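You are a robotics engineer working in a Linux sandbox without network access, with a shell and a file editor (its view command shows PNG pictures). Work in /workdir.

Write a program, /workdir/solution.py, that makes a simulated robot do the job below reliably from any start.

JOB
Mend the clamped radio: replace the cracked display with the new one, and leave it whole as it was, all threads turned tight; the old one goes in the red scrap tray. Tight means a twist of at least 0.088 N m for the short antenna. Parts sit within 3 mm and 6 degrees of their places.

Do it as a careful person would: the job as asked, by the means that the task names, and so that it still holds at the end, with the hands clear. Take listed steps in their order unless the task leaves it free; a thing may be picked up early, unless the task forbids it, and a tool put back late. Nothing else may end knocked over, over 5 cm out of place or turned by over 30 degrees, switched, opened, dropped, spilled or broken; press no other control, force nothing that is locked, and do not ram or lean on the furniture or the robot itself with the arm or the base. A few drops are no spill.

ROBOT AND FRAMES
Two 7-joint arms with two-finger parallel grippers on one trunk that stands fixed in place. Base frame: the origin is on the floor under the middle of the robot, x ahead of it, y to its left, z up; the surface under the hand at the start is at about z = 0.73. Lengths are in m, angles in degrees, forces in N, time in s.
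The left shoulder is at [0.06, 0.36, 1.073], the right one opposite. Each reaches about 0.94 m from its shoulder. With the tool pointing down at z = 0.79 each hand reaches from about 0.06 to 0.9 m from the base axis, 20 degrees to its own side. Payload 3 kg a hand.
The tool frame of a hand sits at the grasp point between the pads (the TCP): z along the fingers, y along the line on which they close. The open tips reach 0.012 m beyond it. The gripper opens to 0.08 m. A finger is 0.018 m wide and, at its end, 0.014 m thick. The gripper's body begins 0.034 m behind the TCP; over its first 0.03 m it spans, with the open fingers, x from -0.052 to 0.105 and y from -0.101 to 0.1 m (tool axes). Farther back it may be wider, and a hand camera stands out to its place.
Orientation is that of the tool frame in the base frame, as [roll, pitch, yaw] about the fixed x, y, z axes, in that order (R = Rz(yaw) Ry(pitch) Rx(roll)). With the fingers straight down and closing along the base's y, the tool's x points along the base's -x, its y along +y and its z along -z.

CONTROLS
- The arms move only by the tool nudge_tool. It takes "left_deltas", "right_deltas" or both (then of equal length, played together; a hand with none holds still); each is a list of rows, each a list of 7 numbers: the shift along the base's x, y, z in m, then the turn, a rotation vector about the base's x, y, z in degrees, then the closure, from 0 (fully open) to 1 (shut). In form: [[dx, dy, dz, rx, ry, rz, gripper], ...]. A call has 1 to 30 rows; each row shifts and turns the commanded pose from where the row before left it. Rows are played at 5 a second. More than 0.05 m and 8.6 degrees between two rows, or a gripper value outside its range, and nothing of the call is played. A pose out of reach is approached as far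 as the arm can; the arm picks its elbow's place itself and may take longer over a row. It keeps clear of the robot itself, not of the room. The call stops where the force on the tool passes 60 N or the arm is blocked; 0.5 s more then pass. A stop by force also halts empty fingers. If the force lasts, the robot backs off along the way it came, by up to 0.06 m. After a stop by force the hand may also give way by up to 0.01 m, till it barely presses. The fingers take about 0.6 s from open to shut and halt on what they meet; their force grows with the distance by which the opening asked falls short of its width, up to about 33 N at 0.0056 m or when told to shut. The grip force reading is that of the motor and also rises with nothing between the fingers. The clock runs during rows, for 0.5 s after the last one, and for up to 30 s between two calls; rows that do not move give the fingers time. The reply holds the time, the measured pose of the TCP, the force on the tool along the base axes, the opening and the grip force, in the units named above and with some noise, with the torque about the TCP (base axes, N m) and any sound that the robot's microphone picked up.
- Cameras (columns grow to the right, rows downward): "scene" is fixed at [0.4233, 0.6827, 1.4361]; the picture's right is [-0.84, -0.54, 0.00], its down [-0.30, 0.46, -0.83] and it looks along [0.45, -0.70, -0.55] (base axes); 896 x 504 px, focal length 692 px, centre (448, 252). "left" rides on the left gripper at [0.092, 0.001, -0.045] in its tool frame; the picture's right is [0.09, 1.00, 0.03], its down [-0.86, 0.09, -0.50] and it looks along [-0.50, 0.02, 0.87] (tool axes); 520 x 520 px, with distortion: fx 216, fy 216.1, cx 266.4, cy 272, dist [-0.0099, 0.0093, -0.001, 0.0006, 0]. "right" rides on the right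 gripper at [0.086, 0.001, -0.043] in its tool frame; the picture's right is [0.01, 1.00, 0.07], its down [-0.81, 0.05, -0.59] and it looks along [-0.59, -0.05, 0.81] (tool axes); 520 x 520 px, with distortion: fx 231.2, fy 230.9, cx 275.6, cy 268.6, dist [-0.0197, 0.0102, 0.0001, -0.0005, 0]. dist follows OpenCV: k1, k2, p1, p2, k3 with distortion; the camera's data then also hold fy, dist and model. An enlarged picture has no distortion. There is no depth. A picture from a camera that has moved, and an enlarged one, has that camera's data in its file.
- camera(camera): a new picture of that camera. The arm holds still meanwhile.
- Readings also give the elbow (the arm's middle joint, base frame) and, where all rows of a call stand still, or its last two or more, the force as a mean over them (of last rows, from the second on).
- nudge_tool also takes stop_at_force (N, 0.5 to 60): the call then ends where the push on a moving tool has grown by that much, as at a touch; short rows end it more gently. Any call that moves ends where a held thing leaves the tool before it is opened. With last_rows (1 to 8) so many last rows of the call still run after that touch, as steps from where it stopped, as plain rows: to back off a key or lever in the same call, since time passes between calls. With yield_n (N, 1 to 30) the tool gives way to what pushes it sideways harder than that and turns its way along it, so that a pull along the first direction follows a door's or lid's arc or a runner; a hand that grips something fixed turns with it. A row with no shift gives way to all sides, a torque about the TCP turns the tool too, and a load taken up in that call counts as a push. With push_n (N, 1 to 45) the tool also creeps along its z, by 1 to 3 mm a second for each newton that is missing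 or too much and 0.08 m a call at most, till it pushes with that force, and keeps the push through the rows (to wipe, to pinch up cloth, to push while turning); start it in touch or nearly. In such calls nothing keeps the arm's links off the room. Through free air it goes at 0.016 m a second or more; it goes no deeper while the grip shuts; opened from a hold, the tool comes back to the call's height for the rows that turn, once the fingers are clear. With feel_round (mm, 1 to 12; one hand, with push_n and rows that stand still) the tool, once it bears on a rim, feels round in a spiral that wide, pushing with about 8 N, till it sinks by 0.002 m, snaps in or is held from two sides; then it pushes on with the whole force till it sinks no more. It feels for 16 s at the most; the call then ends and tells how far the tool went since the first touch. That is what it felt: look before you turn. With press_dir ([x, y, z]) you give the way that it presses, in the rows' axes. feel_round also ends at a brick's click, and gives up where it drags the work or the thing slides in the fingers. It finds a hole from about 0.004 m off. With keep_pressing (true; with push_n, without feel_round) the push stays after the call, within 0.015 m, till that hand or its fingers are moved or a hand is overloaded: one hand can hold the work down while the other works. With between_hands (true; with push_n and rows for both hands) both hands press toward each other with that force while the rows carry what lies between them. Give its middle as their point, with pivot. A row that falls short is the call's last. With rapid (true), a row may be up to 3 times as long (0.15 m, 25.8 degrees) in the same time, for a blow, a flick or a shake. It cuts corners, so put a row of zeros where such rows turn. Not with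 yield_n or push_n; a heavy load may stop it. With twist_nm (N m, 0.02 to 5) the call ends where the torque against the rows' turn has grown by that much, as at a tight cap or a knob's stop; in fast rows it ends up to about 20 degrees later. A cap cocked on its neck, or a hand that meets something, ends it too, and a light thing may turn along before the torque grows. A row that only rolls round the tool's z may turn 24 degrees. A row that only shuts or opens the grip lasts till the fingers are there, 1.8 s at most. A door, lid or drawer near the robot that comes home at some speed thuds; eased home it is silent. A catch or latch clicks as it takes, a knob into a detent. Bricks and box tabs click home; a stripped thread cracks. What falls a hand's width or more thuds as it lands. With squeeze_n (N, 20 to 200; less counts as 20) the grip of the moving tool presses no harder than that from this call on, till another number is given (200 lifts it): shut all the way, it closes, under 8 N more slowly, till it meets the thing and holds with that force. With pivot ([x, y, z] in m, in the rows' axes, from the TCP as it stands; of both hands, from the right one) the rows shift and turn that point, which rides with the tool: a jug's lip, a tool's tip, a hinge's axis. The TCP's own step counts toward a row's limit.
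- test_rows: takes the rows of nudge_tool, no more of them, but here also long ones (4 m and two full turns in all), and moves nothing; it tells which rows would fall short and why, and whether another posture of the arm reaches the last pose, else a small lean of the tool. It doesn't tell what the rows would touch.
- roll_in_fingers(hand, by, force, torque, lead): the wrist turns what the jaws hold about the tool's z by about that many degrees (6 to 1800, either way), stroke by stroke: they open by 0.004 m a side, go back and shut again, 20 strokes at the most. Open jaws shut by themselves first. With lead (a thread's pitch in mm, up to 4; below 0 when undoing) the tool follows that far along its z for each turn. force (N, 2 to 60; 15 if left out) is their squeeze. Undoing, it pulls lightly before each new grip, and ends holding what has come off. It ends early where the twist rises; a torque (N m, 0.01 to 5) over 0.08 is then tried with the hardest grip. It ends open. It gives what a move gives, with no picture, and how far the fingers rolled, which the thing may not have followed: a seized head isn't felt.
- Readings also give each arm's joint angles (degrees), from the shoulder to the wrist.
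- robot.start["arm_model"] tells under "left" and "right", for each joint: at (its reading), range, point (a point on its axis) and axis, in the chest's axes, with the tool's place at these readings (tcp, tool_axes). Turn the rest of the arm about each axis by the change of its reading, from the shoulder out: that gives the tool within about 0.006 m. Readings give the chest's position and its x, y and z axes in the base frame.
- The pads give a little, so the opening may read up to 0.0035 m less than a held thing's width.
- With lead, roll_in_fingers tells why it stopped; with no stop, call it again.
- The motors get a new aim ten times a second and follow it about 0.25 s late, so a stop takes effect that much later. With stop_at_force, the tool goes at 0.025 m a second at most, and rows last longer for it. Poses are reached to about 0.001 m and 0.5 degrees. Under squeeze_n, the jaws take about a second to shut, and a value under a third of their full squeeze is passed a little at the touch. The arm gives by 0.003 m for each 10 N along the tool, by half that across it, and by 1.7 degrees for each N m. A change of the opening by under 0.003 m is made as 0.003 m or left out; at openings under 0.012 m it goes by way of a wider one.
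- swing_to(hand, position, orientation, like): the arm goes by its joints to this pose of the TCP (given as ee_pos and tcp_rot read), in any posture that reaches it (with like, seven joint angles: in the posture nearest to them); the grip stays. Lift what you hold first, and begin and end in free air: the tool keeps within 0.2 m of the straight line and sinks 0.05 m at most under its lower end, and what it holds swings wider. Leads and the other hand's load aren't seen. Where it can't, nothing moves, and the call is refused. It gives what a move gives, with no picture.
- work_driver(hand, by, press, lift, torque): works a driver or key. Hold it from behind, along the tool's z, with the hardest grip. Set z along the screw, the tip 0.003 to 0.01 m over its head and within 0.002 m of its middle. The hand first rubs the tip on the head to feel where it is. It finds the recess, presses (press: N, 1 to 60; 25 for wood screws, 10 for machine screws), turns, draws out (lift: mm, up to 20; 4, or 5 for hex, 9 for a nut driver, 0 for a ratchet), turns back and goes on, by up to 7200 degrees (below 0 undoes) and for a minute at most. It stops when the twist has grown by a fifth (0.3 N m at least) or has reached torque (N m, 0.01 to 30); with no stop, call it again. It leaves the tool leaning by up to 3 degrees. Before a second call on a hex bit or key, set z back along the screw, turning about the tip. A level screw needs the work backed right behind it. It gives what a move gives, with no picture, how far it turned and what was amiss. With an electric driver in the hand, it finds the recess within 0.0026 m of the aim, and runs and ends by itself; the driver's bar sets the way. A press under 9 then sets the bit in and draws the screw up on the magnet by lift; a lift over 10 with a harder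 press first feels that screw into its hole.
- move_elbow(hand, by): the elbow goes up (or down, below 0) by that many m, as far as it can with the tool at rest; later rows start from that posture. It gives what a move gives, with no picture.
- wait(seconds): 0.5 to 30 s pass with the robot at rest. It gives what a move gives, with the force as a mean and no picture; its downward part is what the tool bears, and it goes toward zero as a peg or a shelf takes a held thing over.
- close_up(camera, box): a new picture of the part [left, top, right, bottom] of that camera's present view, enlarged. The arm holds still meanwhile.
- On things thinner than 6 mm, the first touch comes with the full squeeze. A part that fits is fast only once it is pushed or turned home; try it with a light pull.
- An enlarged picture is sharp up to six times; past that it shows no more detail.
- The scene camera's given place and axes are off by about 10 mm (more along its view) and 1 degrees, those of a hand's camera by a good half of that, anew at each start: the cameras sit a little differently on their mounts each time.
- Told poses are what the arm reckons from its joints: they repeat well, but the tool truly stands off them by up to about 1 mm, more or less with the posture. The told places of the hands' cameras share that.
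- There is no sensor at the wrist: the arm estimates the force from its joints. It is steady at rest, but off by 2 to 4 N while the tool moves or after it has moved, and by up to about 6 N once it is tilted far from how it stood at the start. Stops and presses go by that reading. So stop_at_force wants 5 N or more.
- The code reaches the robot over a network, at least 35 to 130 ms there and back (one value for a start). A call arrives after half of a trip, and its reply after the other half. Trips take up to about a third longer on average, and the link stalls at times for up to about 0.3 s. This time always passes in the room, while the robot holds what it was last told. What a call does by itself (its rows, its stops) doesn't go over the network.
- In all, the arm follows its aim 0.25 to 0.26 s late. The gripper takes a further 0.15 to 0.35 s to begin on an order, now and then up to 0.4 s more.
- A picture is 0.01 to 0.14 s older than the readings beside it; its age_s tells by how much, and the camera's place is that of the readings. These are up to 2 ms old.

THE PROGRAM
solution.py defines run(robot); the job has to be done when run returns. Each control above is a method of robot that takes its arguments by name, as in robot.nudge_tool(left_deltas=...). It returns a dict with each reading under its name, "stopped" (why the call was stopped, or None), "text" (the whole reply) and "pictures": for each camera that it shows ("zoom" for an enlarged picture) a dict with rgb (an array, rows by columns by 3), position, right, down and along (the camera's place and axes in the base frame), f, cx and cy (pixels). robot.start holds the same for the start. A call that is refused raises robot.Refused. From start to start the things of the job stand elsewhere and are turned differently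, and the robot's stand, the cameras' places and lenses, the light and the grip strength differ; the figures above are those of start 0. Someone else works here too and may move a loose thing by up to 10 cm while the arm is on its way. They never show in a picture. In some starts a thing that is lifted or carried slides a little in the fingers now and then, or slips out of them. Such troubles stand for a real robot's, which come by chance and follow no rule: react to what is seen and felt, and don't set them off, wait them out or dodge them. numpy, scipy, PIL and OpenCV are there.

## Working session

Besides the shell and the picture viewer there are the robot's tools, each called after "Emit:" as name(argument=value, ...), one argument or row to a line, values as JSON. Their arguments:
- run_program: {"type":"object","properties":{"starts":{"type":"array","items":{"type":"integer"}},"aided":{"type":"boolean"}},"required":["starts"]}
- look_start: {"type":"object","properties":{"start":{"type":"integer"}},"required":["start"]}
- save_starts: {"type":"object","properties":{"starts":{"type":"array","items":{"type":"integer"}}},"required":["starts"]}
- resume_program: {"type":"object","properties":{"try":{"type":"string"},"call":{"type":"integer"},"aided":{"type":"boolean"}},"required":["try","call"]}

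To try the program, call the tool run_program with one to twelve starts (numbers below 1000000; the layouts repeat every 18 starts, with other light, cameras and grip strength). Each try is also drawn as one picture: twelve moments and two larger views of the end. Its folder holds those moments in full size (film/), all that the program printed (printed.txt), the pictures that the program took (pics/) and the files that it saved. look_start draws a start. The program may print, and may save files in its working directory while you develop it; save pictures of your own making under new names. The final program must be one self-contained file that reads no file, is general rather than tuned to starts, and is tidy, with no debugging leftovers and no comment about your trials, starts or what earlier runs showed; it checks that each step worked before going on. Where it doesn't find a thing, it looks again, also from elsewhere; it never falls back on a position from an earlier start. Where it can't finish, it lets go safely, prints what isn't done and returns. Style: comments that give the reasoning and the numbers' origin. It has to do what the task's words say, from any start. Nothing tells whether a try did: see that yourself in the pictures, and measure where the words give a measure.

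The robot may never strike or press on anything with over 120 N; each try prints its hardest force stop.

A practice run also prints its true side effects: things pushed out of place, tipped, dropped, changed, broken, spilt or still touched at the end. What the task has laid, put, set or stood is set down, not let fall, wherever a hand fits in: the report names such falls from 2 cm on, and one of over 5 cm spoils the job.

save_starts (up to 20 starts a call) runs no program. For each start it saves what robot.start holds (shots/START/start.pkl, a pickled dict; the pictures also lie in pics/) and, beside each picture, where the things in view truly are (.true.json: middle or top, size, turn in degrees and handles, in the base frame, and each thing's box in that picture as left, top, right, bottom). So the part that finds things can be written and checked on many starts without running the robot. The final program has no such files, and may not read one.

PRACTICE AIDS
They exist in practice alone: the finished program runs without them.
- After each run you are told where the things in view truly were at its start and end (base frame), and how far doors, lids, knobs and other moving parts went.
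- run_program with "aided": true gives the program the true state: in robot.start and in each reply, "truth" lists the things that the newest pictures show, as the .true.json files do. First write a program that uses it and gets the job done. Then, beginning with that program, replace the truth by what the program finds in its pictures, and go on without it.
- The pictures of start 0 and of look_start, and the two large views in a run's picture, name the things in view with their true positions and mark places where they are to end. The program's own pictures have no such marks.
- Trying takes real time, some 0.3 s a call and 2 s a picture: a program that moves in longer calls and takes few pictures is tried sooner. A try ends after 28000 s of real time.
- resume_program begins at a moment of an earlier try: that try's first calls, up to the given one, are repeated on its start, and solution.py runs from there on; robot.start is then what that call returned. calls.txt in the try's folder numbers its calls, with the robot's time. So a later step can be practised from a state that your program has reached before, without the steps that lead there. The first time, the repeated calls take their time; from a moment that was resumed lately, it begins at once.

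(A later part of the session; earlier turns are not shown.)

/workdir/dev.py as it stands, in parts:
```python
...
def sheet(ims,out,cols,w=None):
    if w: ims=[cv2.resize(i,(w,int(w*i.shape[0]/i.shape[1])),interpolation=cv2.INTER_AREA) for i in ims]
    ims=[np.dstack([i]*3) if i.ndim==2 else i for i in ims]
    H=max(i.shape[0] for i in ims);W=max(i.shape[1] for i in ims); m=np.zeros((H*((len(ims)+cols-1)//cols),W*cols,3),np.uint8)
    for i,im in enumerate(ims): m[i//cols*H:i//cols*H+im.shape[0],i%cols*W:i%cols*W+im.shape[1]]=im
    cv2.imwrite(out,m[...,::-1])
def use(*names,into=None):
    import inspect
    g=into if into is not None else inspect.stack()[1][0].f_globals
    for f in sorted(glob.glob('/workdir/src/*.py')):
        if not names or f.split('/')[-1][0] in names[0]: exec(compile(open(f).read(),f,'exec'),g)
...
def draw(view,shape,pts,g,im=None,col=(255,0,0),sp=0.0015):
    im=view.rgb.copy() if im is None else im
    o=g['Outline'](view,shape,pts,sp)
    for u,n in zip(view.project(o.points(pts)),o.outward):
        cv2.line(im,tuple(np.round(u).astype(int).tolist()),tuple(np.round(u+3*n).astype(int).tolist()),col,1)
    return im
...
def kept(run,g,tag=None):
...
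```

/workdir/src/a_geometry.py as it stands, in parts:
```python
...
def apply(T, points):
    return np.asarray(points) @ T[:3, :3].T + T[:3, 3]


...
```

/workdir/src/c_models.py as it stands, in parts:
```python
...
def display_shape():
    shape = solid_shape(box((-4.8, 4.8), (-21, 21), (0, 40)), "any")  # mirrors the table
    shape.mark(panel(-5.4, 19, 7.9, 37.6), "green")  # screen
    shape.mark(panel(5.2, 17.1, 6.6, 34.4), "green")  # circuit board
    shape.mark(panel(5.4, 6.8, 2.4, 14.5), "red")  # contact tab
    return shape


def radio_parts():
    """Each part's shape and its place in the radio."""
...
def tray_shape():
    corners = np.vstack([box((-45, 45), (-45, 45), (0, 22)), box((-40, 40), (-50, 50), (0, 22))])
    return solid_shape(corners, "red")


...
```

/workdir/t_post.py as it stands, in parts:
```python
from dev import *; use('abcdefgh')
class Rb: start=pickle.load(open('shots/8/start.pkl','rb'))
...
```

```bash
cd /workdir && cat src/g_handling.py src/h_job.py
```

```text
# ---------------------------------------------------------------------------
# Picking parts up from the table and setting them down
# ---------------------------------------------------------------------------

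class Handling(Bench):
    """Chooses among many poses by their cost: 0 is ideal, a few are fair, infinity is impossible."""

    def cost(self, hand, poses, gap, obstacles):
        """The hand wants 25 mm of room; 7 mm is the least that the pictures vouch for."""
        ease = hand.posture(poses)[0]
        room = np.zeros(len(poses))
        room[ease > 0] = hand.room(poses[ease > 0], gap, obstacles, self.level)
        tilt = np.arccos(np.minimum(-poses[:, 2, 2], 1))
        return np.where(room > 0.007, 2 * np.maximum(1 - room / 0.025, 0) + 0.5 * (1 - ease) + tilt, np.inf)

    @staticmethod
    def cheapest(hand, poses, costs, after=()):
        """The cheapest (cost, pose) that the arm can come down on, after some other poses."""
        for k in np.argsort(costs)[:6]:
            way = [shifted(T, up * Z) for T in (*after, poses[k]) for up in (0.1, 0, 0.1)]
            if costs[k] < np.inf and hand.reaches(way):
                return costs[k], poses[k]
        return np.inf, None

    def spots(self, part, wish):
        """Free places on the table for a part, near a point in the radio's frame, and their costs."""
        cells = self.table.cells[::2, ::2][self.table.inner[::2, ::2]]
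        room = cKDTree(self.obstacles().data[:, :2]).query(cells[:, :2])[0] - part.shape.size[1] / 2
        costs = 30 * np.maximum(0.06 - room, 0) + 4 * np.linalg.norm(cells - apply(self.radio, wish), axis=1)
        if part.tall:  # it would be in the way of the work at these two
            for thing in self.things:
                if thing.name in ("scrap tray", "new display") and thing.T is not None:
                    costs += 12 * np.maximum(0.22 - np.linalg.norm(cells - thing.middle, axis=1), 0)
        left, chosen = np.where(room > 0.02, costs, np.inf), []
        while len(chosen) < 14 and left.min() < np.inf:
            chosen.append(left.argmin())
            left[np.linalg.norm(cells - cells[chosen[-1]], axis=1) < 0.045] = np.inf
        return cells[chosen], costs[chosen] - costs.min()

    @staticmethod
    def stances(part, hold):
        """The ways to set a held part down at the origin, by tilting the tool: (cost, tool, part at rest).

        A part that leans by well under its tipping angle, and so sinks little, settles on that face.
        """
        for tilt in range(-90, 46, 5):
            held = tool_pose((0, 0, 0), 0, tilt) @ hold
            held = part.resting(shifted(held, -apply(held, part.shape.middle)), 0)
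            rest = part.settled(held, 0)
            length, _, height = np.ptp(apply(rest, part.shape.points), axis=0)
            lean, tipping = apart(held, rest)[1], np.degrees(np.arctan(length / height))
            if lean < 3:
                yield 0, rest @ inv(hold), rest
            elif lean < 0.6 * tipping and length * np.radians(lean) < 0.015:
                yield 1 + 3 * lean / tipping, held @ inv(hold), rest

    def placing(self, hand, part, stance, spots, drawback=None, after=()):
        """The best (cost, tool pose) for a stance, at any of the spots and any yaw.

        drawback gives a further cost for each pose in which the part would be left.
        """
        (lean_cost, tool, rest), (places, place_costs) = stance, spots
        yaws = np.array([pose(turn=yaw * Z) for yaw in range(0, 360, 15)])
        frames = np.tile(yaws, (len(places), 1, 1))
        frames[:, :3, 3] = np.repeat(places, len(yaws), axis=0)
        costs = (lean_cost + np.repeat(place_costs, len(yaws))
                 + self.cost(hand, frames @ tool, part.opening(inv(rest) @ tool), self.obstacles(part))
                 + abs(hand.posture(frames @ tool)[1]) / 1000)
        if drawback:
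            costs[costs < np.inf] += drawback(frames[costs < np.inf] @ rest)
        return self.cheapest(hand, frames @ tool, costs, after)

    def place_for_load(self, hand, spots):
        """The tool's pose for setting its load down upright at one of the spots, or None."""
        options = [self.placing(hand, hand.load, stance, spots)
                   for stance in self.stances(hand.load, hand.hold) if stance[2][2, 2] > 0.9]
        return min(options, key=lambda option: option[0], default=(np.inf, None))[1]

    def set_down(self, hand, T, onto=None):
        """Lower the load until it is borne, let go of it and rise clear."""
        part = hand.load
        log("placing", part.name, hand.side, T[:3, 3], hand.coordinates(T)[3:].round())  # DEV
        self.travel(hand, shifted(T, 0.035 * Z))
        if onto and not self.still_there(hand, onto):
            raise Lost(onto, hand)
        hand.measure(part, hand.hold)  # DEV
        if not hand.lower(T[2, 3] - 0.015, step=0.003):
            raise Failed(f"nothing bears the {part.name}")
        log("set down", part.name, round((hand.T - T)[2, 3] * 1000, 1))  # DEV
        left_at = hand.T @ hand.hold
        hand.open(part.opening(inv(hand.hold)))
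        floor = self.level + (TRAY_FLOOR if onto else 0)
        touch = apply(left_at, part.shape.points)[:, 2].min()
        part.T = part.settled(left_at, np.clip(touch, floor - 0.002, floor + 0.002))
        part.felt = apart(part.T, left_at)[1] < 3
        hand.move(self.over(part, hand.aim))
        if not self.still_there(hand, part):
            raise Lost(part, hand)

    def park(self, hand):
        """Set the load down on the table: tall parts to the left, others where both hands reach."""
        T = self.place_for_load(hand, self.spots(hand.load, hand.load.parking))
        if T is None:
            raise Failed(f"there is no room to set the {hand.load.name} down")
        self.set_down(hand, T)

    @staticmethod
    def over(part, T):
        """T, raised until the fingertips are 2 cm over the part."""
        return at_height(T, part.points[:, 2].max() + 0.032)

    def grasp(self, hand, part, grip):
        """From over a part, bring the open fingers down on both sides of it and shut them."""
        T = part.T @ grip
        hand.open(part.opening(grip))
        hand.move(self.over(part, T))
        if hand.lower(T[2, 3], step=0.004) and hand.T[2, 3] > T[2, 3] + 0.002:
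            raise Lost(part, hand)
        hand.close(part, inv(part.T) @ at_height(T, hand.T[2, 3]))

    def pick(self, hand, part, T):
        grip = inv(part.T) @ T
        log("pick", part.name, hand.side, T[:3, 3], hand.coordinates(T)[3:].round())  # DEV
        self.engage(hand)
        self.travel(hand, self.over(part, T))
        if not self.still_there(hand, part):
            raise Lost(part, hand)
        self.grasp(hand, part, grip)
        hand.rise(0.02, 0.007)

    def grips(self, hand, part):
        """The (cost, tool pose) pairs that take a resting part across its width or depth."""
        if part.round and abs(part.T[2, 2]) > 0.9:
            yaws = range(0, 360, 30)
        else:
            yaws = [heading(axis) + turn for axis in part.T[:3, :2].T if abs(axis[2]) < 0.3 for turn in (-90, 90)]
        # The fingertips stay 3 mm over the table, the gripper's bar 1 cm over the part.
        floor = max(part.points[:, 2].max() - 0.022, part.points[:, 2].min() + 0.015)
        places = [apply(part.T, along * Z) for along in (part.grip[2, 3], part.shape.middle[2])]
        obstacles, itself = self.obstacles(part), cKDTree(apply(part.T, part.skin))
        for yaw in yaws:
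            poses = np.array([tool_pose((*place[:2], max(place[2], floor)), yaw, tilt)
                              for place in places for tilt in range(-60, 31, 10)])
            costs = self.cost(hand, poses, part.opening(inv(part.T) @ poses[0]), obstacles)
            fine = (costs < np.inf) & (hand.room(poses, 0.2, itself, self.level) > 0.002)  # fingers aside
            yield from zip(costs[fine], poses[fine])

    def carry(self, part, spots, drawback, onto=None):
        """Move a resting part to one of the spots with whichever hand does it best; tells whether one can."""
        self.engage(None)
        keep("bench", self.frozen())  # DEV
        options = []
        for hand in (self.left, self.right):
            for cost, T in self.grips(hand, part):
                for stance in self.stances(part, inv(T) @ part.T):
                    lean_cost, tool, rest = stance
                    # Upright is best and upside down worst; the left hand is the one that fits parts.
                    fixed = cost + 8 * (1 - rest[2, 2]) + 0.5 * (hand is self.right)
                    options.append((fixed + lean_cost + np.arccos(min(-tool[2, 2], 1)), fixed, hand, T, stance))
        plan = (np.inf,)
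        for least, fixed, hand, T, stance in sorted(options, key=lambda option: option[0]):
            if least > plan[0] - 1:
                break
            cost, end = self.placing(hand, part, stance, spots, drawback, [T])
            if fixed + cost < plan[0]:
                plan = (fixed + cost, hand, T, end)
        log("carry", part.name, len(options), round(plan[0], 1))  # DEV
        if plan[0] == np.inf:
            return False
        _, hand, T, end = plan
        self.pick(hand, part, T)
        self.set_down(hand, end, onto)
        return True

    def frozen(self):  # DEV
        hands = {k: {a: b for a, b in vars(v).items() if a not in ("robot", "lens", "load")} for k, v in vars(self).items() if isinstance(v, Hand)}  # DEV
        things = [(type(t).__name__, {**vars(t), "shape": vars(t.shape)}) for t in self.things]  # DEV
        return {"hands": hands, "things": things, "table": vars(self.table), "radio": self.radio, "level": self.level}  # DEV
    # DEV
    def fetch(self, part):
        """Get a part into the left hand, held as for fitting.

        One that lies, is out of reach or is badly turned is first stood up in a free place.
        """
        hand, gap = self.left, part.opening(part.grip)

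        def drawback(rests):
            if part.round:
                return 0
            return np.minimum(self.cost(hand, rests @ part.grip, gap, self.obstacles(part)), 3) * (rests[:, 2, 2] > 0.9)

        for _ in range(5):
            self.engage(hand)
            if part.T[2, 2] > 0.9:
                poses = np.array([part.T @ pose(turn=yaw * Z) @ part.grip
                                  for yaw in range(0, 360, 15 if part.round else 360)])
                costs = self.cost(hand, poses, gap, self.obstacles(part))
                costs[1:] += 0.5  # taken as it was set down, it lies in the fingers as it did
                _, T = self.cheapest(hand, poses, costs)
                if T is not None:
                    part.T = T @ inv(part.grip)
                    return self.pick(hand, part, T)
            if not self.carry(part, self.spots(part, part.parking), drawback):
                break
        raise Failed(f"no hand can take the {part.name} as it lies")


# ---------------------------------------------------------------------------
# The repair
# ---------------------------------------------------------------------------

class Repair(Handling):
    PITCH = 0.75  # mm; the antenna's thread
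    TIGHT = 0.1  # N m; the 0.088 asked for, and a little for the wrist's rough estimate
    FIRM = 0.14  # N m; a margin on top of that, about where the pads begin to slip

    def look_round(self):
        scale, views = self.find_radio()
        chassis = chassis_shape()
        chassis.points *= scale
        self.chassis = self.add(Thing("chassis", chassis, self.radio))
        layout = radio_parts()
        layout["new display"] = (display_shape(), layout["cracked display"][1])
        self.parts = {}
        for name, (shape, place) in layout.items():
            shape.points *= scale
            top = shape.points[:, 2].max()
            grip, squeeze, parking = {
                # The knobs stand too close for a finger between them: close from front and back.
                "antenna": (tool_pose((0, 0, top - 0.021), -90), 30, (-0.12, 0.25, 0)),
                "knob": (tool_pose((0, 0, 0.014), -90), 200, (-0.13, 0.12, 0)),
                "housing": (tool_pose((0, 0, top - 0.012)), 35, (0, 0.2, 0)),
                # 4 mm forward, to keep the fingers off the chassis behind it.
                "display": (tool_pose((-0.004, 0, top - 0.004)), 25, (-0.15, 0, 0)),
            }[name.split()[-1]]
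            home = self.radio @ pose(np.array(place) * scale / 1000)
            self.parts[name] = self.add(Part(name, shape, home, grip, squeeze, parking))
        self.parts["new display"].T = None
        self.table = Table(views, self.radio[:3, 3])
        self.find_leaflet(views)
        for thing in (self.tray, self.parts["new display"]):
            self.locate(thing, self.radio[:3, 3], views)

    def clear_height(self, part):
        """How far over its place a part's foot is 5 mm clear of the shafts' ends."""
        return self.chassis.points[:, 2].max() + 0.005 - part.home[2, 3]

    def take_hold(self, part):
        """Grip a part that is on the radio."""
        hand = self.left
        self.engage(hand)
        self.travel(hand, self.over(part, part.T @ part.grip))
        before = part.T @ part.grip  # DEV
        self.grasp(hand, part, part.grip)
        hand.move(hand.T)  # the pads have pulled the arm onto the part: follow, so that nothing binds
        log("pulled", part.name, (hand.T - before)[:3, 3] * 1000, turn_between(before, hand.T))  # DEV

    @staticmethod
    def check_hold(hand):
        seen = hand.measure(hand.load, hand.hold)
        if seen is not None:
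            hand.hold = seen

    def roll(self, part, by, **options):
        """Turn the antenna in (by above 0) or out; tells why the wrist stopped, if it did."""
        hand = self.left
        hand.load = None
        reply = hand.read(hand.robot.roll_in_fingers(hand=hand.side, by=by, force=40,
                                                     lead=self.PITCH if by > 0 else -self.PITCH, **options))
        log("roll", options, reply.get("fingers rolled"), hand.gap, (hand.T @ hand.hold - part.home)[:3, 3] * 1000)  # DEV
        holding = hand.gap < part.width(part.grip)
        hand.load, hand.closure = (part, 1.0) if holding else (None, 1 - hand.gap / 0.08)
        hand.aim = hand.T
        return reply["stopped"]

    def screw(self, part, way, **options):
        """Roll the held antenna in (way 1) or out (-1) until the wrist stops; tells why it did."""
        hand = self.left
        for _ in range(4):  # a call makes about two and a half turns; the thread has under four
            stopped = self.roll(part, 1800 * way, **options)
            if stopped:
                return stopped
            # The strokes leave the tool leaning a little: set it straight and grip anew.
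            hand.open(part.opening(part.grip))
            hand.move(at_height(part.home @ part.grip, hand.T[2, 3]))
            hand.close(part, inv(hand.hold))
        raise Failed("the antenna keeps turning")

    def take_off(self, name):
        part, hand = self.parts[name], self.left
        if not part.on_radio():
            return
        seated = part.T is part.home
        self.take_hold(part)
        at_home = hand.T
        if name == "antenna" and "come off" not in self.screw(part, -1):
            raise Lost(part, hand)
        # A knob takes up to 42 N, under which the arm gives by up to 25 mm.
        clear = (part.home @ inv(hand.hold))[2, 3] + self.clear_height(part) + 0.02
        if hand.go_to_height(clear, 0.004, stop_at_force=55):
            raise Failed(f"the {name} does not come off")
        # How it lies in the fingers tells its place in the radio more finely than the survey did.
        self.check_hold(hand)
        distance, angle = apart(at_home @ hand.hold, part.home)
        if seated and distance < 0.004 and angle < 3:  # else it has slid since
            part.home = at_home @ hand.hold
        if name != "cracked display":
            self.park(hand)

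    def scrap(self, name):
        part, hand = self.parts[name], self.left
        self.take_off(name)
        offsets = grid(span(0.018, 0.018), span(0.018, 0.018), [TRAY_FLOOR])
        spots = apply(self.tray.T, offsets), 30 * np.linalg.norm(offsets[:, :2], axis=1)
        if hand.load:
            T = self.place_for_load(hand, spots)
            if T is not None:
                return self.set_down(hand, T, self.tray)
            self.park(hand)
        for _ in range(3):
            if self.in_tray(part.middle) or self.carry(part, spots, None, self.tray):
                return
            self.carry(part, self.spots(part, part.parking), None)
        raise Failed("no hand can bring the cracked display to the tray")

    def slide_on(self, part, short):
        """Lower the held part until it is no more than short over its place.

        The fits leave 0.5 mm of play. Where the part catches, it is lifted a little
        and tried again close to where it sank deepest, since its edges are bevelled.
        """
        hand = self.left
        over = shifted(part.home, (self.clear_height(part) + 0.01) * Z)
        self.travel(hand, over @ inv(hand.hold))
        self.check_hold(hand)
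        T, z = part.home @ inv(hand.hold), hand.T[2, 3] - 0.005
        untried = np.vstack([np.zeros(3), *(turned([(0.8 * ring, 0)], 6 * ring) for ring in range(1, 5))])
        deepest = np.array([0, 0, np.inf])
        for _ in range(37):
            k = np.linalg.norm(untried[:, :2] - 0.8 * deepest[:2], axis=1).argmin()
            hand.move(at_height(shifted(T, untried[k]), z))
            hand.lower(T[2, 3] - 0.006, step=0.003)
            reached = (hand.T - T)[:3, 3]
            log("slide", part.name, (untried[k, :2] * 1000).round(1), (reached * 1000).round(1))  # DEV
            if reached[2] < short:
                return
            untried, deepest = np.delete(untried, k, 0), min(deepest, reached, key=lambda place: place[2])
            z = hand.T[2, 3] + 0.004
            hand.go_to_height(z)
        raise Failed(f"the {part.name} does not go on")

    def let_go(self, part):
        """Leave a part in its place on the radio."""
        hand = self.left
        hand.go_to_height(hand.T[2, 3])  # end any push first, or the hand would jump
        hand.open(part.opening(part.grip))
        part.T = part.home
        hand.go_to_height(self.over(part, hand.T)[2, 3], 0.01)

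    def press_home(self, part):
        """Push a knob down with the shut fingertips until it is heard to snap."""
        hand = self.left
        above = self.over(part, part.home @ part.grip)
        for force in (25, 48, 55):
            if "snap" in hand.heard:
                break
            hand.move(above)
            hand.open(0)
            hand.go_to_height(above[2, 3] - 0.015)
            hand.rise(-0.045, 0.002, stop_at_force=force)
            log("press", part.name, force, round((hand.T[2, 3] - above[2, 3] + 0.02) * 1000, 1), hand.force[2])  # DEV
            hand.go_to_height(above[2, 3])
        if "snap" not in hand.heard:
            raise Failed(f"the {part.name} does not snap home")

    def put_on(self, name):
        part, hand = self.parts[name], self.left
        hand.heard = ""
        if part.on_radio():
            self.take_hold(part)
        else:
            self.fetch(part)
            self.slide_on(part, 0.0055 if part.round else 0.002)
        if name == "antenna":
            if "torque asked" not in self.screw(part, 1, torque=self.TIGHT):
                raise Lost(part, hand)
            self.roll(part, 60, torque=self.FIRM)
        self.let_go(part)
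        if name.endswith("knob"):
            self.press_home(part)
        self.still_there(hand, part); part.T = part.home  # DEV

    def recover(self, lost):
        """Put down what is held, and find what has gone missing."""
        log("RECOVER", lost)  # DEV
        for hand in (self.left, self.right):
            if hand.load:
                self.park(hand)
        self.locate(lost.thing, lost.near)

    def persist(self, step, *names):
        lost = None
        for _ in range(6):
            try:
                if lost:
                    self.recover(lost)
                return step(*names)
            except Lost as error:
                lost = error
        raise Failed(f"the {lost} got lost again and again")

    def withdraw(self):
        self.engage(None)

    def steps(self):
        """Stripping, and then building up in the leaflet's order."""
        outer = ["antenna", "volume knob", "channel knob", "housing"]
        return [("find the radio, the tray and the new display", self.look_round),
                *[(f"take off the {name}", self.take_off, name) for name in outer],
                ("put the cracked display in the tray", self.scrap, "cracked display"),
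                *[(f"fit the {name}", self.put_on, name) for name in ["new display", *outer[::-1]]],
                ("take the hands away", self.withdraw)]


def run(robot):
    repair = Repair(robot)
    steps = repair.steps()
    for n, (_, *step) in enumerate(steps):
        try:
            log("=====", _)  # DEV
            repair.persist(*step)
        except (Failed, robot.Refused) as error:
            print(f"Stopped: {error}. Not done: " + "; ".join(what for what, *_ in steps[n:]))
            return
    print("The radio is mended.")
```

```bash
cd /workdir && cat runs/021_start3/log.txt | cut -c1-190 | sed -n 1,400p | grep -v candidate | tail -120
```

```text
   0.0 ===== find the radio, the tray and the new display
  11.5 mount left [-2.1 -2.2 -7.5] 0.96
  27.0 radio 0.59 [0.6192 0.053  0.7304] [0.9939 0.9939 0.9746]
  42.5 radio 0.78 [0.619  0.0525 0.7299] -1.3 [1.0025 1.0025 0.9805]
  42.5 leaflet 0.79 [0.8213 0.0974 0.7299] [0.9914 0.9766 0.9506]
  42.5 locate scrap tray 0.6 [ 0.5041 -0.0976  0.7299]
  72.1 locate new display 0.49 [0.6815 0.1272 0.7691]
  72.1 ===== take off the antenna
  89.2 close antenna 0.0139 0.0164 [-1.6  0.4  0.6]
  90.2 pulled antenna [-0.1388 -0.0403 -0.4574] [-0.1     0.0022 -0.0428]
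 155.8 roll {} -890.0 0.0228 [-0.7 -1.1  2.6]
 164.5 close antenna 0.0134 0.0164 [ 1.9  0.  -0.1]
 173.0 !! None it has come off its thread and is still held [0.6254 0.073  0.9526]
 173.0 roll {} -170.0 0.0134 [-0.9  0.3  8. ]
 175.0 hold antenna 0.69 [ 2.1 -0.1 -2.1] [ 0.0647 -0.0247  0.    ]
 175.0 placing antenna left [0.5015 0.3085 0.7905] [  0.  -0. -45.]
 181.0 hold antenna 0.75 [ 0.3019  0.019  -0.3496] [-0.0324 -0.0462 -0.    ]
 185.6 set down antenna -1.2
 188.2 still antenna 0.85 [ 1.0112 -0.5609  0.    ] 0.0
 188.2 ===== take off the volume knob
 196.8 close volume knob 0.0172 0.0178 [-2.   1.4  0.8]
 197.8 pulled volume knob [-0.3391 -0.1464  0.7746] [-0.302  -0.0938  0.1575]
 200.2 !! pop None [0.6252 0.0308 0.9325]
 200.2 hold volume knob 0.88 [-0.1  0.1  1.3] [-0.0002 -0.0001  0.    ]
 200.2 placing volume knob left [0.4899 0.18   0.7459] [  0.   0. -60.]
 204.9 hold volume knob 0.91 [-0.069  -0.0394  0.0309] [-0.0002  0.002   0.    ]
 209.8 set down volume knob -4.7
 212.0 still volume knob 0.8 [-1.4  2.3  0. ] 0.0
 212.0 ===== take off the channel knob
 221.4 close channel knob 0.0134 0.014 [-0.9  0.8  1.2]
 222.4 pulled channel knob [-0.0549  0.5102 -0.8254] [-0.1999  0.0046 -0.1428]
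 224.7 !! pop None [0.6262 0.051  0.93  ]
 224.7 hold channel knob 0.86 [-0.4237  0.0293  0.8287] [ 0.0008 -0.0026 -0.    ]
 224.7 placing channel knob left [0.56   0.2104 0.7439] [  0.  -0. -90.]
 228.9 hold channel knob 0.91 [-0.0587  0.0426  0.0548] [ 0.0012 -0.0052 -0.    ]
 233.8 set down channel knob -4.3
 236.3 still channel knob 0.92 [-0.5  3.3  0. ] 0.0
 236.3 ===== take off the housing
 249.2 close housing 0.0599 0.0602 [0.7 1.4 1.3]
 250.2 pulled housing [ 0.0212 -0.0435 -0.139 ] [ 0.0023  0.1    -0.1428]
 259.2 hold housing 0.74 [ 0.3269 -0.0917  0.0652] [ 0.0333 -0.212  -0.0419]
 259.2 placing housing left [0.6605 0.2995 0.8363] [  0.   0. -45.]
 263.4 hold housing 0.68 [-0.0238  0.0279 -0.0131] [-0.0123 -0.0117 -0.1117]
 268.3 set down housing -1.0
 270.9 still housing 0.89 [-1.7  0.2  0. ] 0.0
 270.9 ===== put the cracked display in the tray
 281.3 close cracked display 0.0417 0.0421 [-1.  -0.1  1.3]
 282.3 pulled cracked display [-0.0642 -0.2808 -0.6356] [-0.2021 -0.0957  0.0571]
 287.3 hold cracked display 0.74 [1.5 0.1 0.7] [-0.2  1.3  0.1]
 287.3 placing cracked display left [ 0.5065 -0.0953  0.7693] [  -1.    1. -135.]
 293.2 still scrap tray 0.76 [-6.5 -1.6  0. ] 0.8
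 293.2 hold cracked display 0.74 [-0.0523 -0.0056 -0.0076] [ 0.1287 -0.1884  0.2738]
 298.4 set down cracked display -3.3
 300.6 still cracked display 0.79 [0.4816 1.1083 0.    ] 0.1
 300.6 ===== fit the new display
 306.2 carry new display 14 19.1
 306.2 pick new display left [0.6815 0.1272 0.7495] [-31.  26.  50.]
 311.1 still new display 0.46 [-0.3107 -0.2187  0.    ] 2.4
 317.5 close new display 0.0423 0.0421 [-1.1 -1.2  2.9]
 318.7 placing new display left [0.5    0.1    0.7495] [  28.  -28. -135.]
 329.1 hold new display 0.97 [-2.8  0.   3.3] [  0.1 -19.1  -0.1]
 333.7 set down new display -0.9
 336.3 still new display 0.39 [0.1144 0.1378 0.    ] 0.2
 342.2 carry new display 545 12.2
 342.2 pick new display left [0.5011 0.0999 0.7493] [  35.  -35. -135.]
 349.8 still new display 0.78 [0.704  0.3717 0.    ] 0.3
 356.2 close new display 0.0423 0.0421 [1.5 0.2 0.1]
 357.4 placing new display left [0.45   0.03   0.7396] [ -18.   18. -135.]
 361.0 roll guess [-87.] -44 [-22.4, 48.7, 51.3, 128.8, -27.3, 30.3, -89.0] [0.45   0.03   0.7746]
 361.0 hold new display 0.97 [0.5618 0.0066 0.4642] [ 0.1983  0.2758 -0.1417]
 365.5 set down new display 1.1
 367.8 still new display 0.06 [-0.1 -1.7  0. ] 4.1
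 367.8 RECOVER new display
 408.9 locate new display 0.56 [0.4359 0.0158 0.7353]
 417.4 roll guess [8.] 51 [-145.3, 56.2, 125.5, 143.9, -45.5, 60.6, 6.3] [0.45  0.558 1.12 ]
 417.4 carry new display 454 4.1
 417.4 pick new display left [0.4621 0.0392 0.7449] [ -20.   22. -138.]
 424.4 roll guess [-95.] -34 [-38.8, 73.3, 65.2, 122.6, -54.0, 49.2, -78.8] [0.4621 0.0392 0.7727]
 424.4 still new display 0.11 [-3.4  4.9  0. ] 7.2
 424.4 RECOVER new display
 430.3 roll guess [41.] 70 [-116.9, 50.5, 139.3, 143.9, -30.8, 79.9, 25.0] [0.41 0.29 1.12]
 465.2 roll guess [41.] 69 [-118.4, 49.6, 140.1, 143.9, -29.5, 79.5, 24.0] [0.41 0.29 1.12]
 465.2 locate new display 0.52 [0.4372 0.0168 0.7353]
 474.2 roll guess [8.] 57 [-138.8, 64.0, 123.0, 142.9, -53.0, 67.5, 11.7] [0.45  0.558 1.12 ]
 474.2 carry new display 454 4.1
 474.2 pick new display left [0.4633 0.0404 0.7449] [ -20.   22. -138.]
 481.2 roll guess [-95.] -29 [-42.5, 82.2, 69.5, 121.4, -62.8, 56.3, -74.4] [0.4633 0.0404 0.7727]
 481.2 still new display 0.09 [ 2.7 -0.8  0. ] 5.5
 481.2 RECOVER new display
 487.1 roll guess [46.] 77 [-99.9, 47.9, 128.9, 136.1, -35.5, 80.6, 31.8] [0.45 0.25 1.12]
 520.8 roll guess [46.] 75 [-103.0, 45.1, 130.8, 136.5, -33.4, 78.9, 29.9] [0.45 0.25 1.12]
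 520.8 locate new display 0.59 [0.436  0.0158 0.7353]
 529.4 roll guess [8.] 60 [-134.0, 70.4, 121.9, 141.9, -58.0, 73.2, 15.1] [0.45  0.558 1.12 ]
 529.4 carry new display 454 4.1
 529.4 pick new display left [0.4623 0.0392 0.7449] [ -20.   22. -138.]
 536.4 roll guess [-95.] -30 [-42.4, 82.1, 69.4, 121.5, -62.5, 56.4, -74.9] [0.4623 0.0392 0.7727]
 536.4 still new display 0.12 [ 0.4622 -1.019   0.    ] 4.3
 536.4 RECOVER new display
 542.3 roll guess [44.] 76 [-105.4, 50.8, 132.6, 139.6, -35.2, 81.9, 30.7] [0.43 0.27 1.12]
 545.4 roll guess [-17.] 9 [-49.7, 46.4, 84.2, 87.1, -46.3, 87.8, -35.7] [0.7  0.27 1.12]
 576.4 roll guess [44.] 72 [-110.8, 46.6, 135.8, 140.2, -31.4, 79.1, 27.2] [0.43 0.27 1.12]
 576.4 locate new display 0.53 [0.4357 0.0157 0.7353]
 584.9 roll guess [8.] 59 [-136.2, 67.4, 122.3, 142.4, -55.8, 70.4, 13.7] [0.45  0.558 1.12 ]
 584.9 carry new display 454 4.0
 584.9 pick new display left [0.4619 0.0393 0.7449] [ -20.   22. -138.]
 591.9 roll guess [-95.] -29 [-42.5, 82.4, 69.5, 121.7, -63.3, 56.4, -74.0] [0.4619 0.0393 0.7727]
 591.9 still new display 0.14 [ 0.6357 -0.9144  0.    ] 4.2
 591.9 RECOVER new display
 597.8 roll guess [41.] 75 [-109.7, 55.2, 135.3, 142.9, -35.6, 84.0, 29.9] [0.41 0.29 1.12]
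 600.9 roll guess [-19.] 9 [-56.7, 46.1, 88.4, 92.7, -46.2, 87.2, -35.7] [0.68 0.29 1.12]
 632.9 roll guess [41.] 70 [-115.8, 51.0, 138.5, 143.7, -31.5, 80.5, 25.5] [0.41 0.29 1.12]
 632.9 locate new display 0.54 [0.436  0.0157 0.7353]
 642.1 roll guess [8.] 58 [-136.8, 66.5, 122.6, 142.5, -55.2, 69.9, 13.2] [0.45  0.558 1.12 ]
 642.1 carry new display 454 4.1
 642.1 pick new display left [0.4621 0.0393 0.7449] [ -20.   22. -138.]
 649.2 roll guess [-95.] -29 [-42.3, 81.8, 69.3, 121.5, -62.5, 56.2, -74.3] [0.4621 0.0393 0.7727]
 649.2 still new display 0.11 [ 1.6 -1.8  0. ] 6.4
```

```bash
cd /workdir && cat dev.py ed.py lg.sh; ls runs/021_start3 runs/021_start3/film
```

```text
import pickle,cv2,glob,numpy as np
def load(f):
    d=pickle.load(open(f,'rb'))
    for e in d['log']: e['pic']['rgb']=cv2.imdecode(e['pic']['rgb'],1)
    return d
def sheet(ims,out,cols,w=None):
    if w: ims=[cv2.resize(i,(w,int(w*i.shape[0]/i.shape[1])),interpolation=cv2.INTER_AREA) for i in ims]
    ims=[np.dstack([i]*3) if i.ndim==2 else i for i in ims]
    H=max(i.shape[0] for i in ims);W=max(i.shape[1] for i in ims); m=np.zeros((H*((len(ims)+cols-1)//cols),W*cols,3),np.uint8)
    for i,im in enumerate(ims): m[i//cols*H:i//cols*H+im.shape[0],i%cols*W:i%cols*W+im.shape[1]]=im
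    cv2.imwrite(out,m[...,::-1])
def use(*names,into=None):
    import inspect
    g=into if into is not None else inspect.stack()[1][0].f_globals
    for f in sorted(glob.glob('/workdir/src/*.py')):
        if not names or f.split('/')[-1][0] in names[0]: exec(compile(open(f).read(),f,'exec'),g)
def sets(pat='runs/01[01]_*/data.pkl'): return sorted(glob.glob(pat),key=lambda f:int(f.split('start')[1].split('/')[0]))
np.set_printoptions(precision=4,suppress=True,linewidth=200)
def draw(view,shape,pts,g,im=None,col=(255,0,0),sp=0.0015):
    im=view.rgb.copy() if im is None else im
    o=g['Outline'](view,shape,pts,sp)
    for u,n in zip(view.project(o.points(pts)),o.outward):
        cv2.line(im,tuple(np.round(u).astype(int).tolist()),tuple(np.round(u+3*n).astype(int).tolist()),col,1)
    return im
def views_of(f,g,tags,side=None):
    C=pickle.load(open('/workdir/cal.pkl','rb')); d=load(f); out=[]
    for e in d['log']:
        if e['tag'] in tags and side in (None,e['side']):
            v=g['View'](e['pic'],C[f,e['side']]); T=g['pose'](e['p']); T[:3,:3]=e['R']
            for b in g['finger_bodies'](e['gap']): v.hide(g['apply'](T,b))
            out.append(v)
    return out,d['truth']
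def kept(run,g,tag=None):
    def un(x):
        if isinstance(x,dict) and 'VIEW' in x:
            v=g['View'].__new__(g['View']); v.__dict__.update(x['VIEW']); v.rgb=cv2.imdecode(v.rgb,1); v.usable=cv2.imdecode(v.usable,0); return v
        return [un(y) for y in x] if isinstance(x,list) else x
    f=open(f'{run}/keep.pkl','rb')
    while True:
        try: t,c,x=pickle.load(f)
        except EOFError: return
        if tag in (None,t): yield t,c,un(x)
def thaw(run,g,k=-1):
    s=[x for t,c,x in kept(run,g,'bench')][k]
    def mk(cls,d): o=g[cls].__new__(g[cls]); o.__dict__.update(d); return o
    B=mk('Repair',dict(radio=s['radio'],level=s['level'],table=mk('Table',s['table'])))
    for k,d in s['hands'].items():
        h=mk('Hand',d); h.load=None; h.reaches=lambda poses: True; setattr(B,k,h)
    B.things=[mk(c,{**d,'shape':mk('Shape',d['shape'])}) for c,d in s['things']]; B.parts={t.name:t for t in B.things}; B.tray=B.parts['scrap tray']
    B.engage=lambda h: None; g['keep']=lambda t,x:x; g['log']=print
    return B
def plan_view(B,scale=1500):
    im=np.zeros((int(.8*scale),int(1.0*scale),3),np.uint8)
    for cloud,ch in ((B.table.clutter,0),(B.known(),1)):
        for p in cloud[np.argsort(cloud[:,2])]:
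            c=[0,0,0]; c[ch]=int(min(255,80+(p[2]-B.level)*2500)); cv2.circle(im,(int((0.55-p[1])*scale),int((1.1-p[0])*scale)),3,c,-1)
    return im
def sub(letter,old,new,count=1):
    import glob
    f,=glob.glob(f'/workdir/src/{letter}_*.py'); s=open(f).read()
    assert old in s, ('missing',old[:70])
    assert count==0 or s.count(old)==count, ('count',s.count(old),old[:70])
    open(f,'w').write(s.replace(old,new))
def cut(letter,a,b,new):
    import glob
    f,=glob.glob(f'/workdir/src/{letter}_*.py'); s=open(f).read()
    i=s.index(a); j=s.index(b,i+1) if b else len(s)
    open(f,'w').write(s[:i]+new+s[j:])
#!/bin/bash
# lg.sh RUN PATTERN : grep the logs of a run
for d in $(ls -d runs/$1_start* | sort -t t -k3 -n); do grep -E "$2" $d/log.txt | cut -c1-${3:-150} | sed "s/^/${d#runs/*_start} /"; done
runs/021_start3:
calls.txt
film
film.png
keep.pkl
log.txt
pics
printed.txt
solution.py

runs/021_start3/film:
00_0s.png
01_18s.png
02_59s.png
03_81s.png
04_175s.png
05_209s.png
06_260s.png
07_311s.png
08_396s.png
09_465s.png
10_576s.png
11_649s.png
```

```bash
cd /workdir && grep candidate runs/021_start3/log.txt | head -12; cat > t_v.py <<'E'
from dev import *
use('abcdefgh')
import sys
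run=sys.argv[1]; t0,t1=float(sys.argv[2]),float(sys.argv[3])
ims=[]
for t,c,x in kept(run,globals()):
    if t in('still','hold') and t0<=c<=t1:
        name,pts,T,v=x
        sh={**{k:s for k,(s,_) in radio_parts().items()},'new display':display_shape(),'scrap tray':tray_shape()}[name]; sh.points=pts
        im=draw(v,sh,apply(T,pts),globals())
        im=cv2.resize(im,(420,420),interpolation=cv2.INTER_AREA); cv2.putText(im,f'{t} {c:.0f} {name}',(5,20),0,0.6,(255,255,0),2); ims.append(im)
sheet(ims[:12],'/tmp/v.png',4)
E
python t_v.py runs/021_start3 305 490; cat runs/021_start3/printed.txt | head -30
```

```text
  72.1   candidate new display 0.11 5 [0.5841 0.3482 0.7509] [-0.5319  0.8468  0.    ] 32
  72.1   candidate new display 0.16 5 [ 0.6656 -0.1639  0.7353] [0.8216 0.5701 0.    ] 35
  72.1   candidate new display 0.14 4 [0.7538 0.2525 0.7353] [ 0.0137 -0.9999  0.    ] -89
  72.1   candidate new display 0.49 3 [0.6815 0.1272 0.7691] [ 0. -0. -1.] -130
  72.1   candidate new display 0.16 5 [0.785  0.4633 0.7509] [-0.8615  0.5078  0.    ] 59
 408.9   candidate new display 0.56 5 [0.4359 0.0158 0.7353] [0.7455 0.6665 0.    ] 42
 408.9   candidate new display 0.13 5 [0.5726 0.2    0.7509] [-0.2411 -0.9705  0.    ] -14
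 408.9   candidate new display 0.53 5 [0.4359 0.0158 0.7353] [0.7468 0.6651 0.    ] 42
 408.9   candidate new display 0.23 5 [ 0.6662 -0.1442  0.7691] [ 0. -0. -1.] -147
 408.9   candidate new display 0.26 4 [ 0.5566 -0.1016  0.7299] [0. 0. 1.] 3
 465.2   candidate new display 0.52 5 [0.4372 0.0168 0.7353] [0.7406 0.672  0.    ] 42
 465.2   candidate new display 0.42 5 [0.4705 0.0467 0.7353] [-0.7395 -0.6731  0.    ] -138
Stopped: the new display got lost again and again. Not done: fit the new display; fit the housing; fit the channel knob; fit the volume knob; fit the antenna; take the hands away
```

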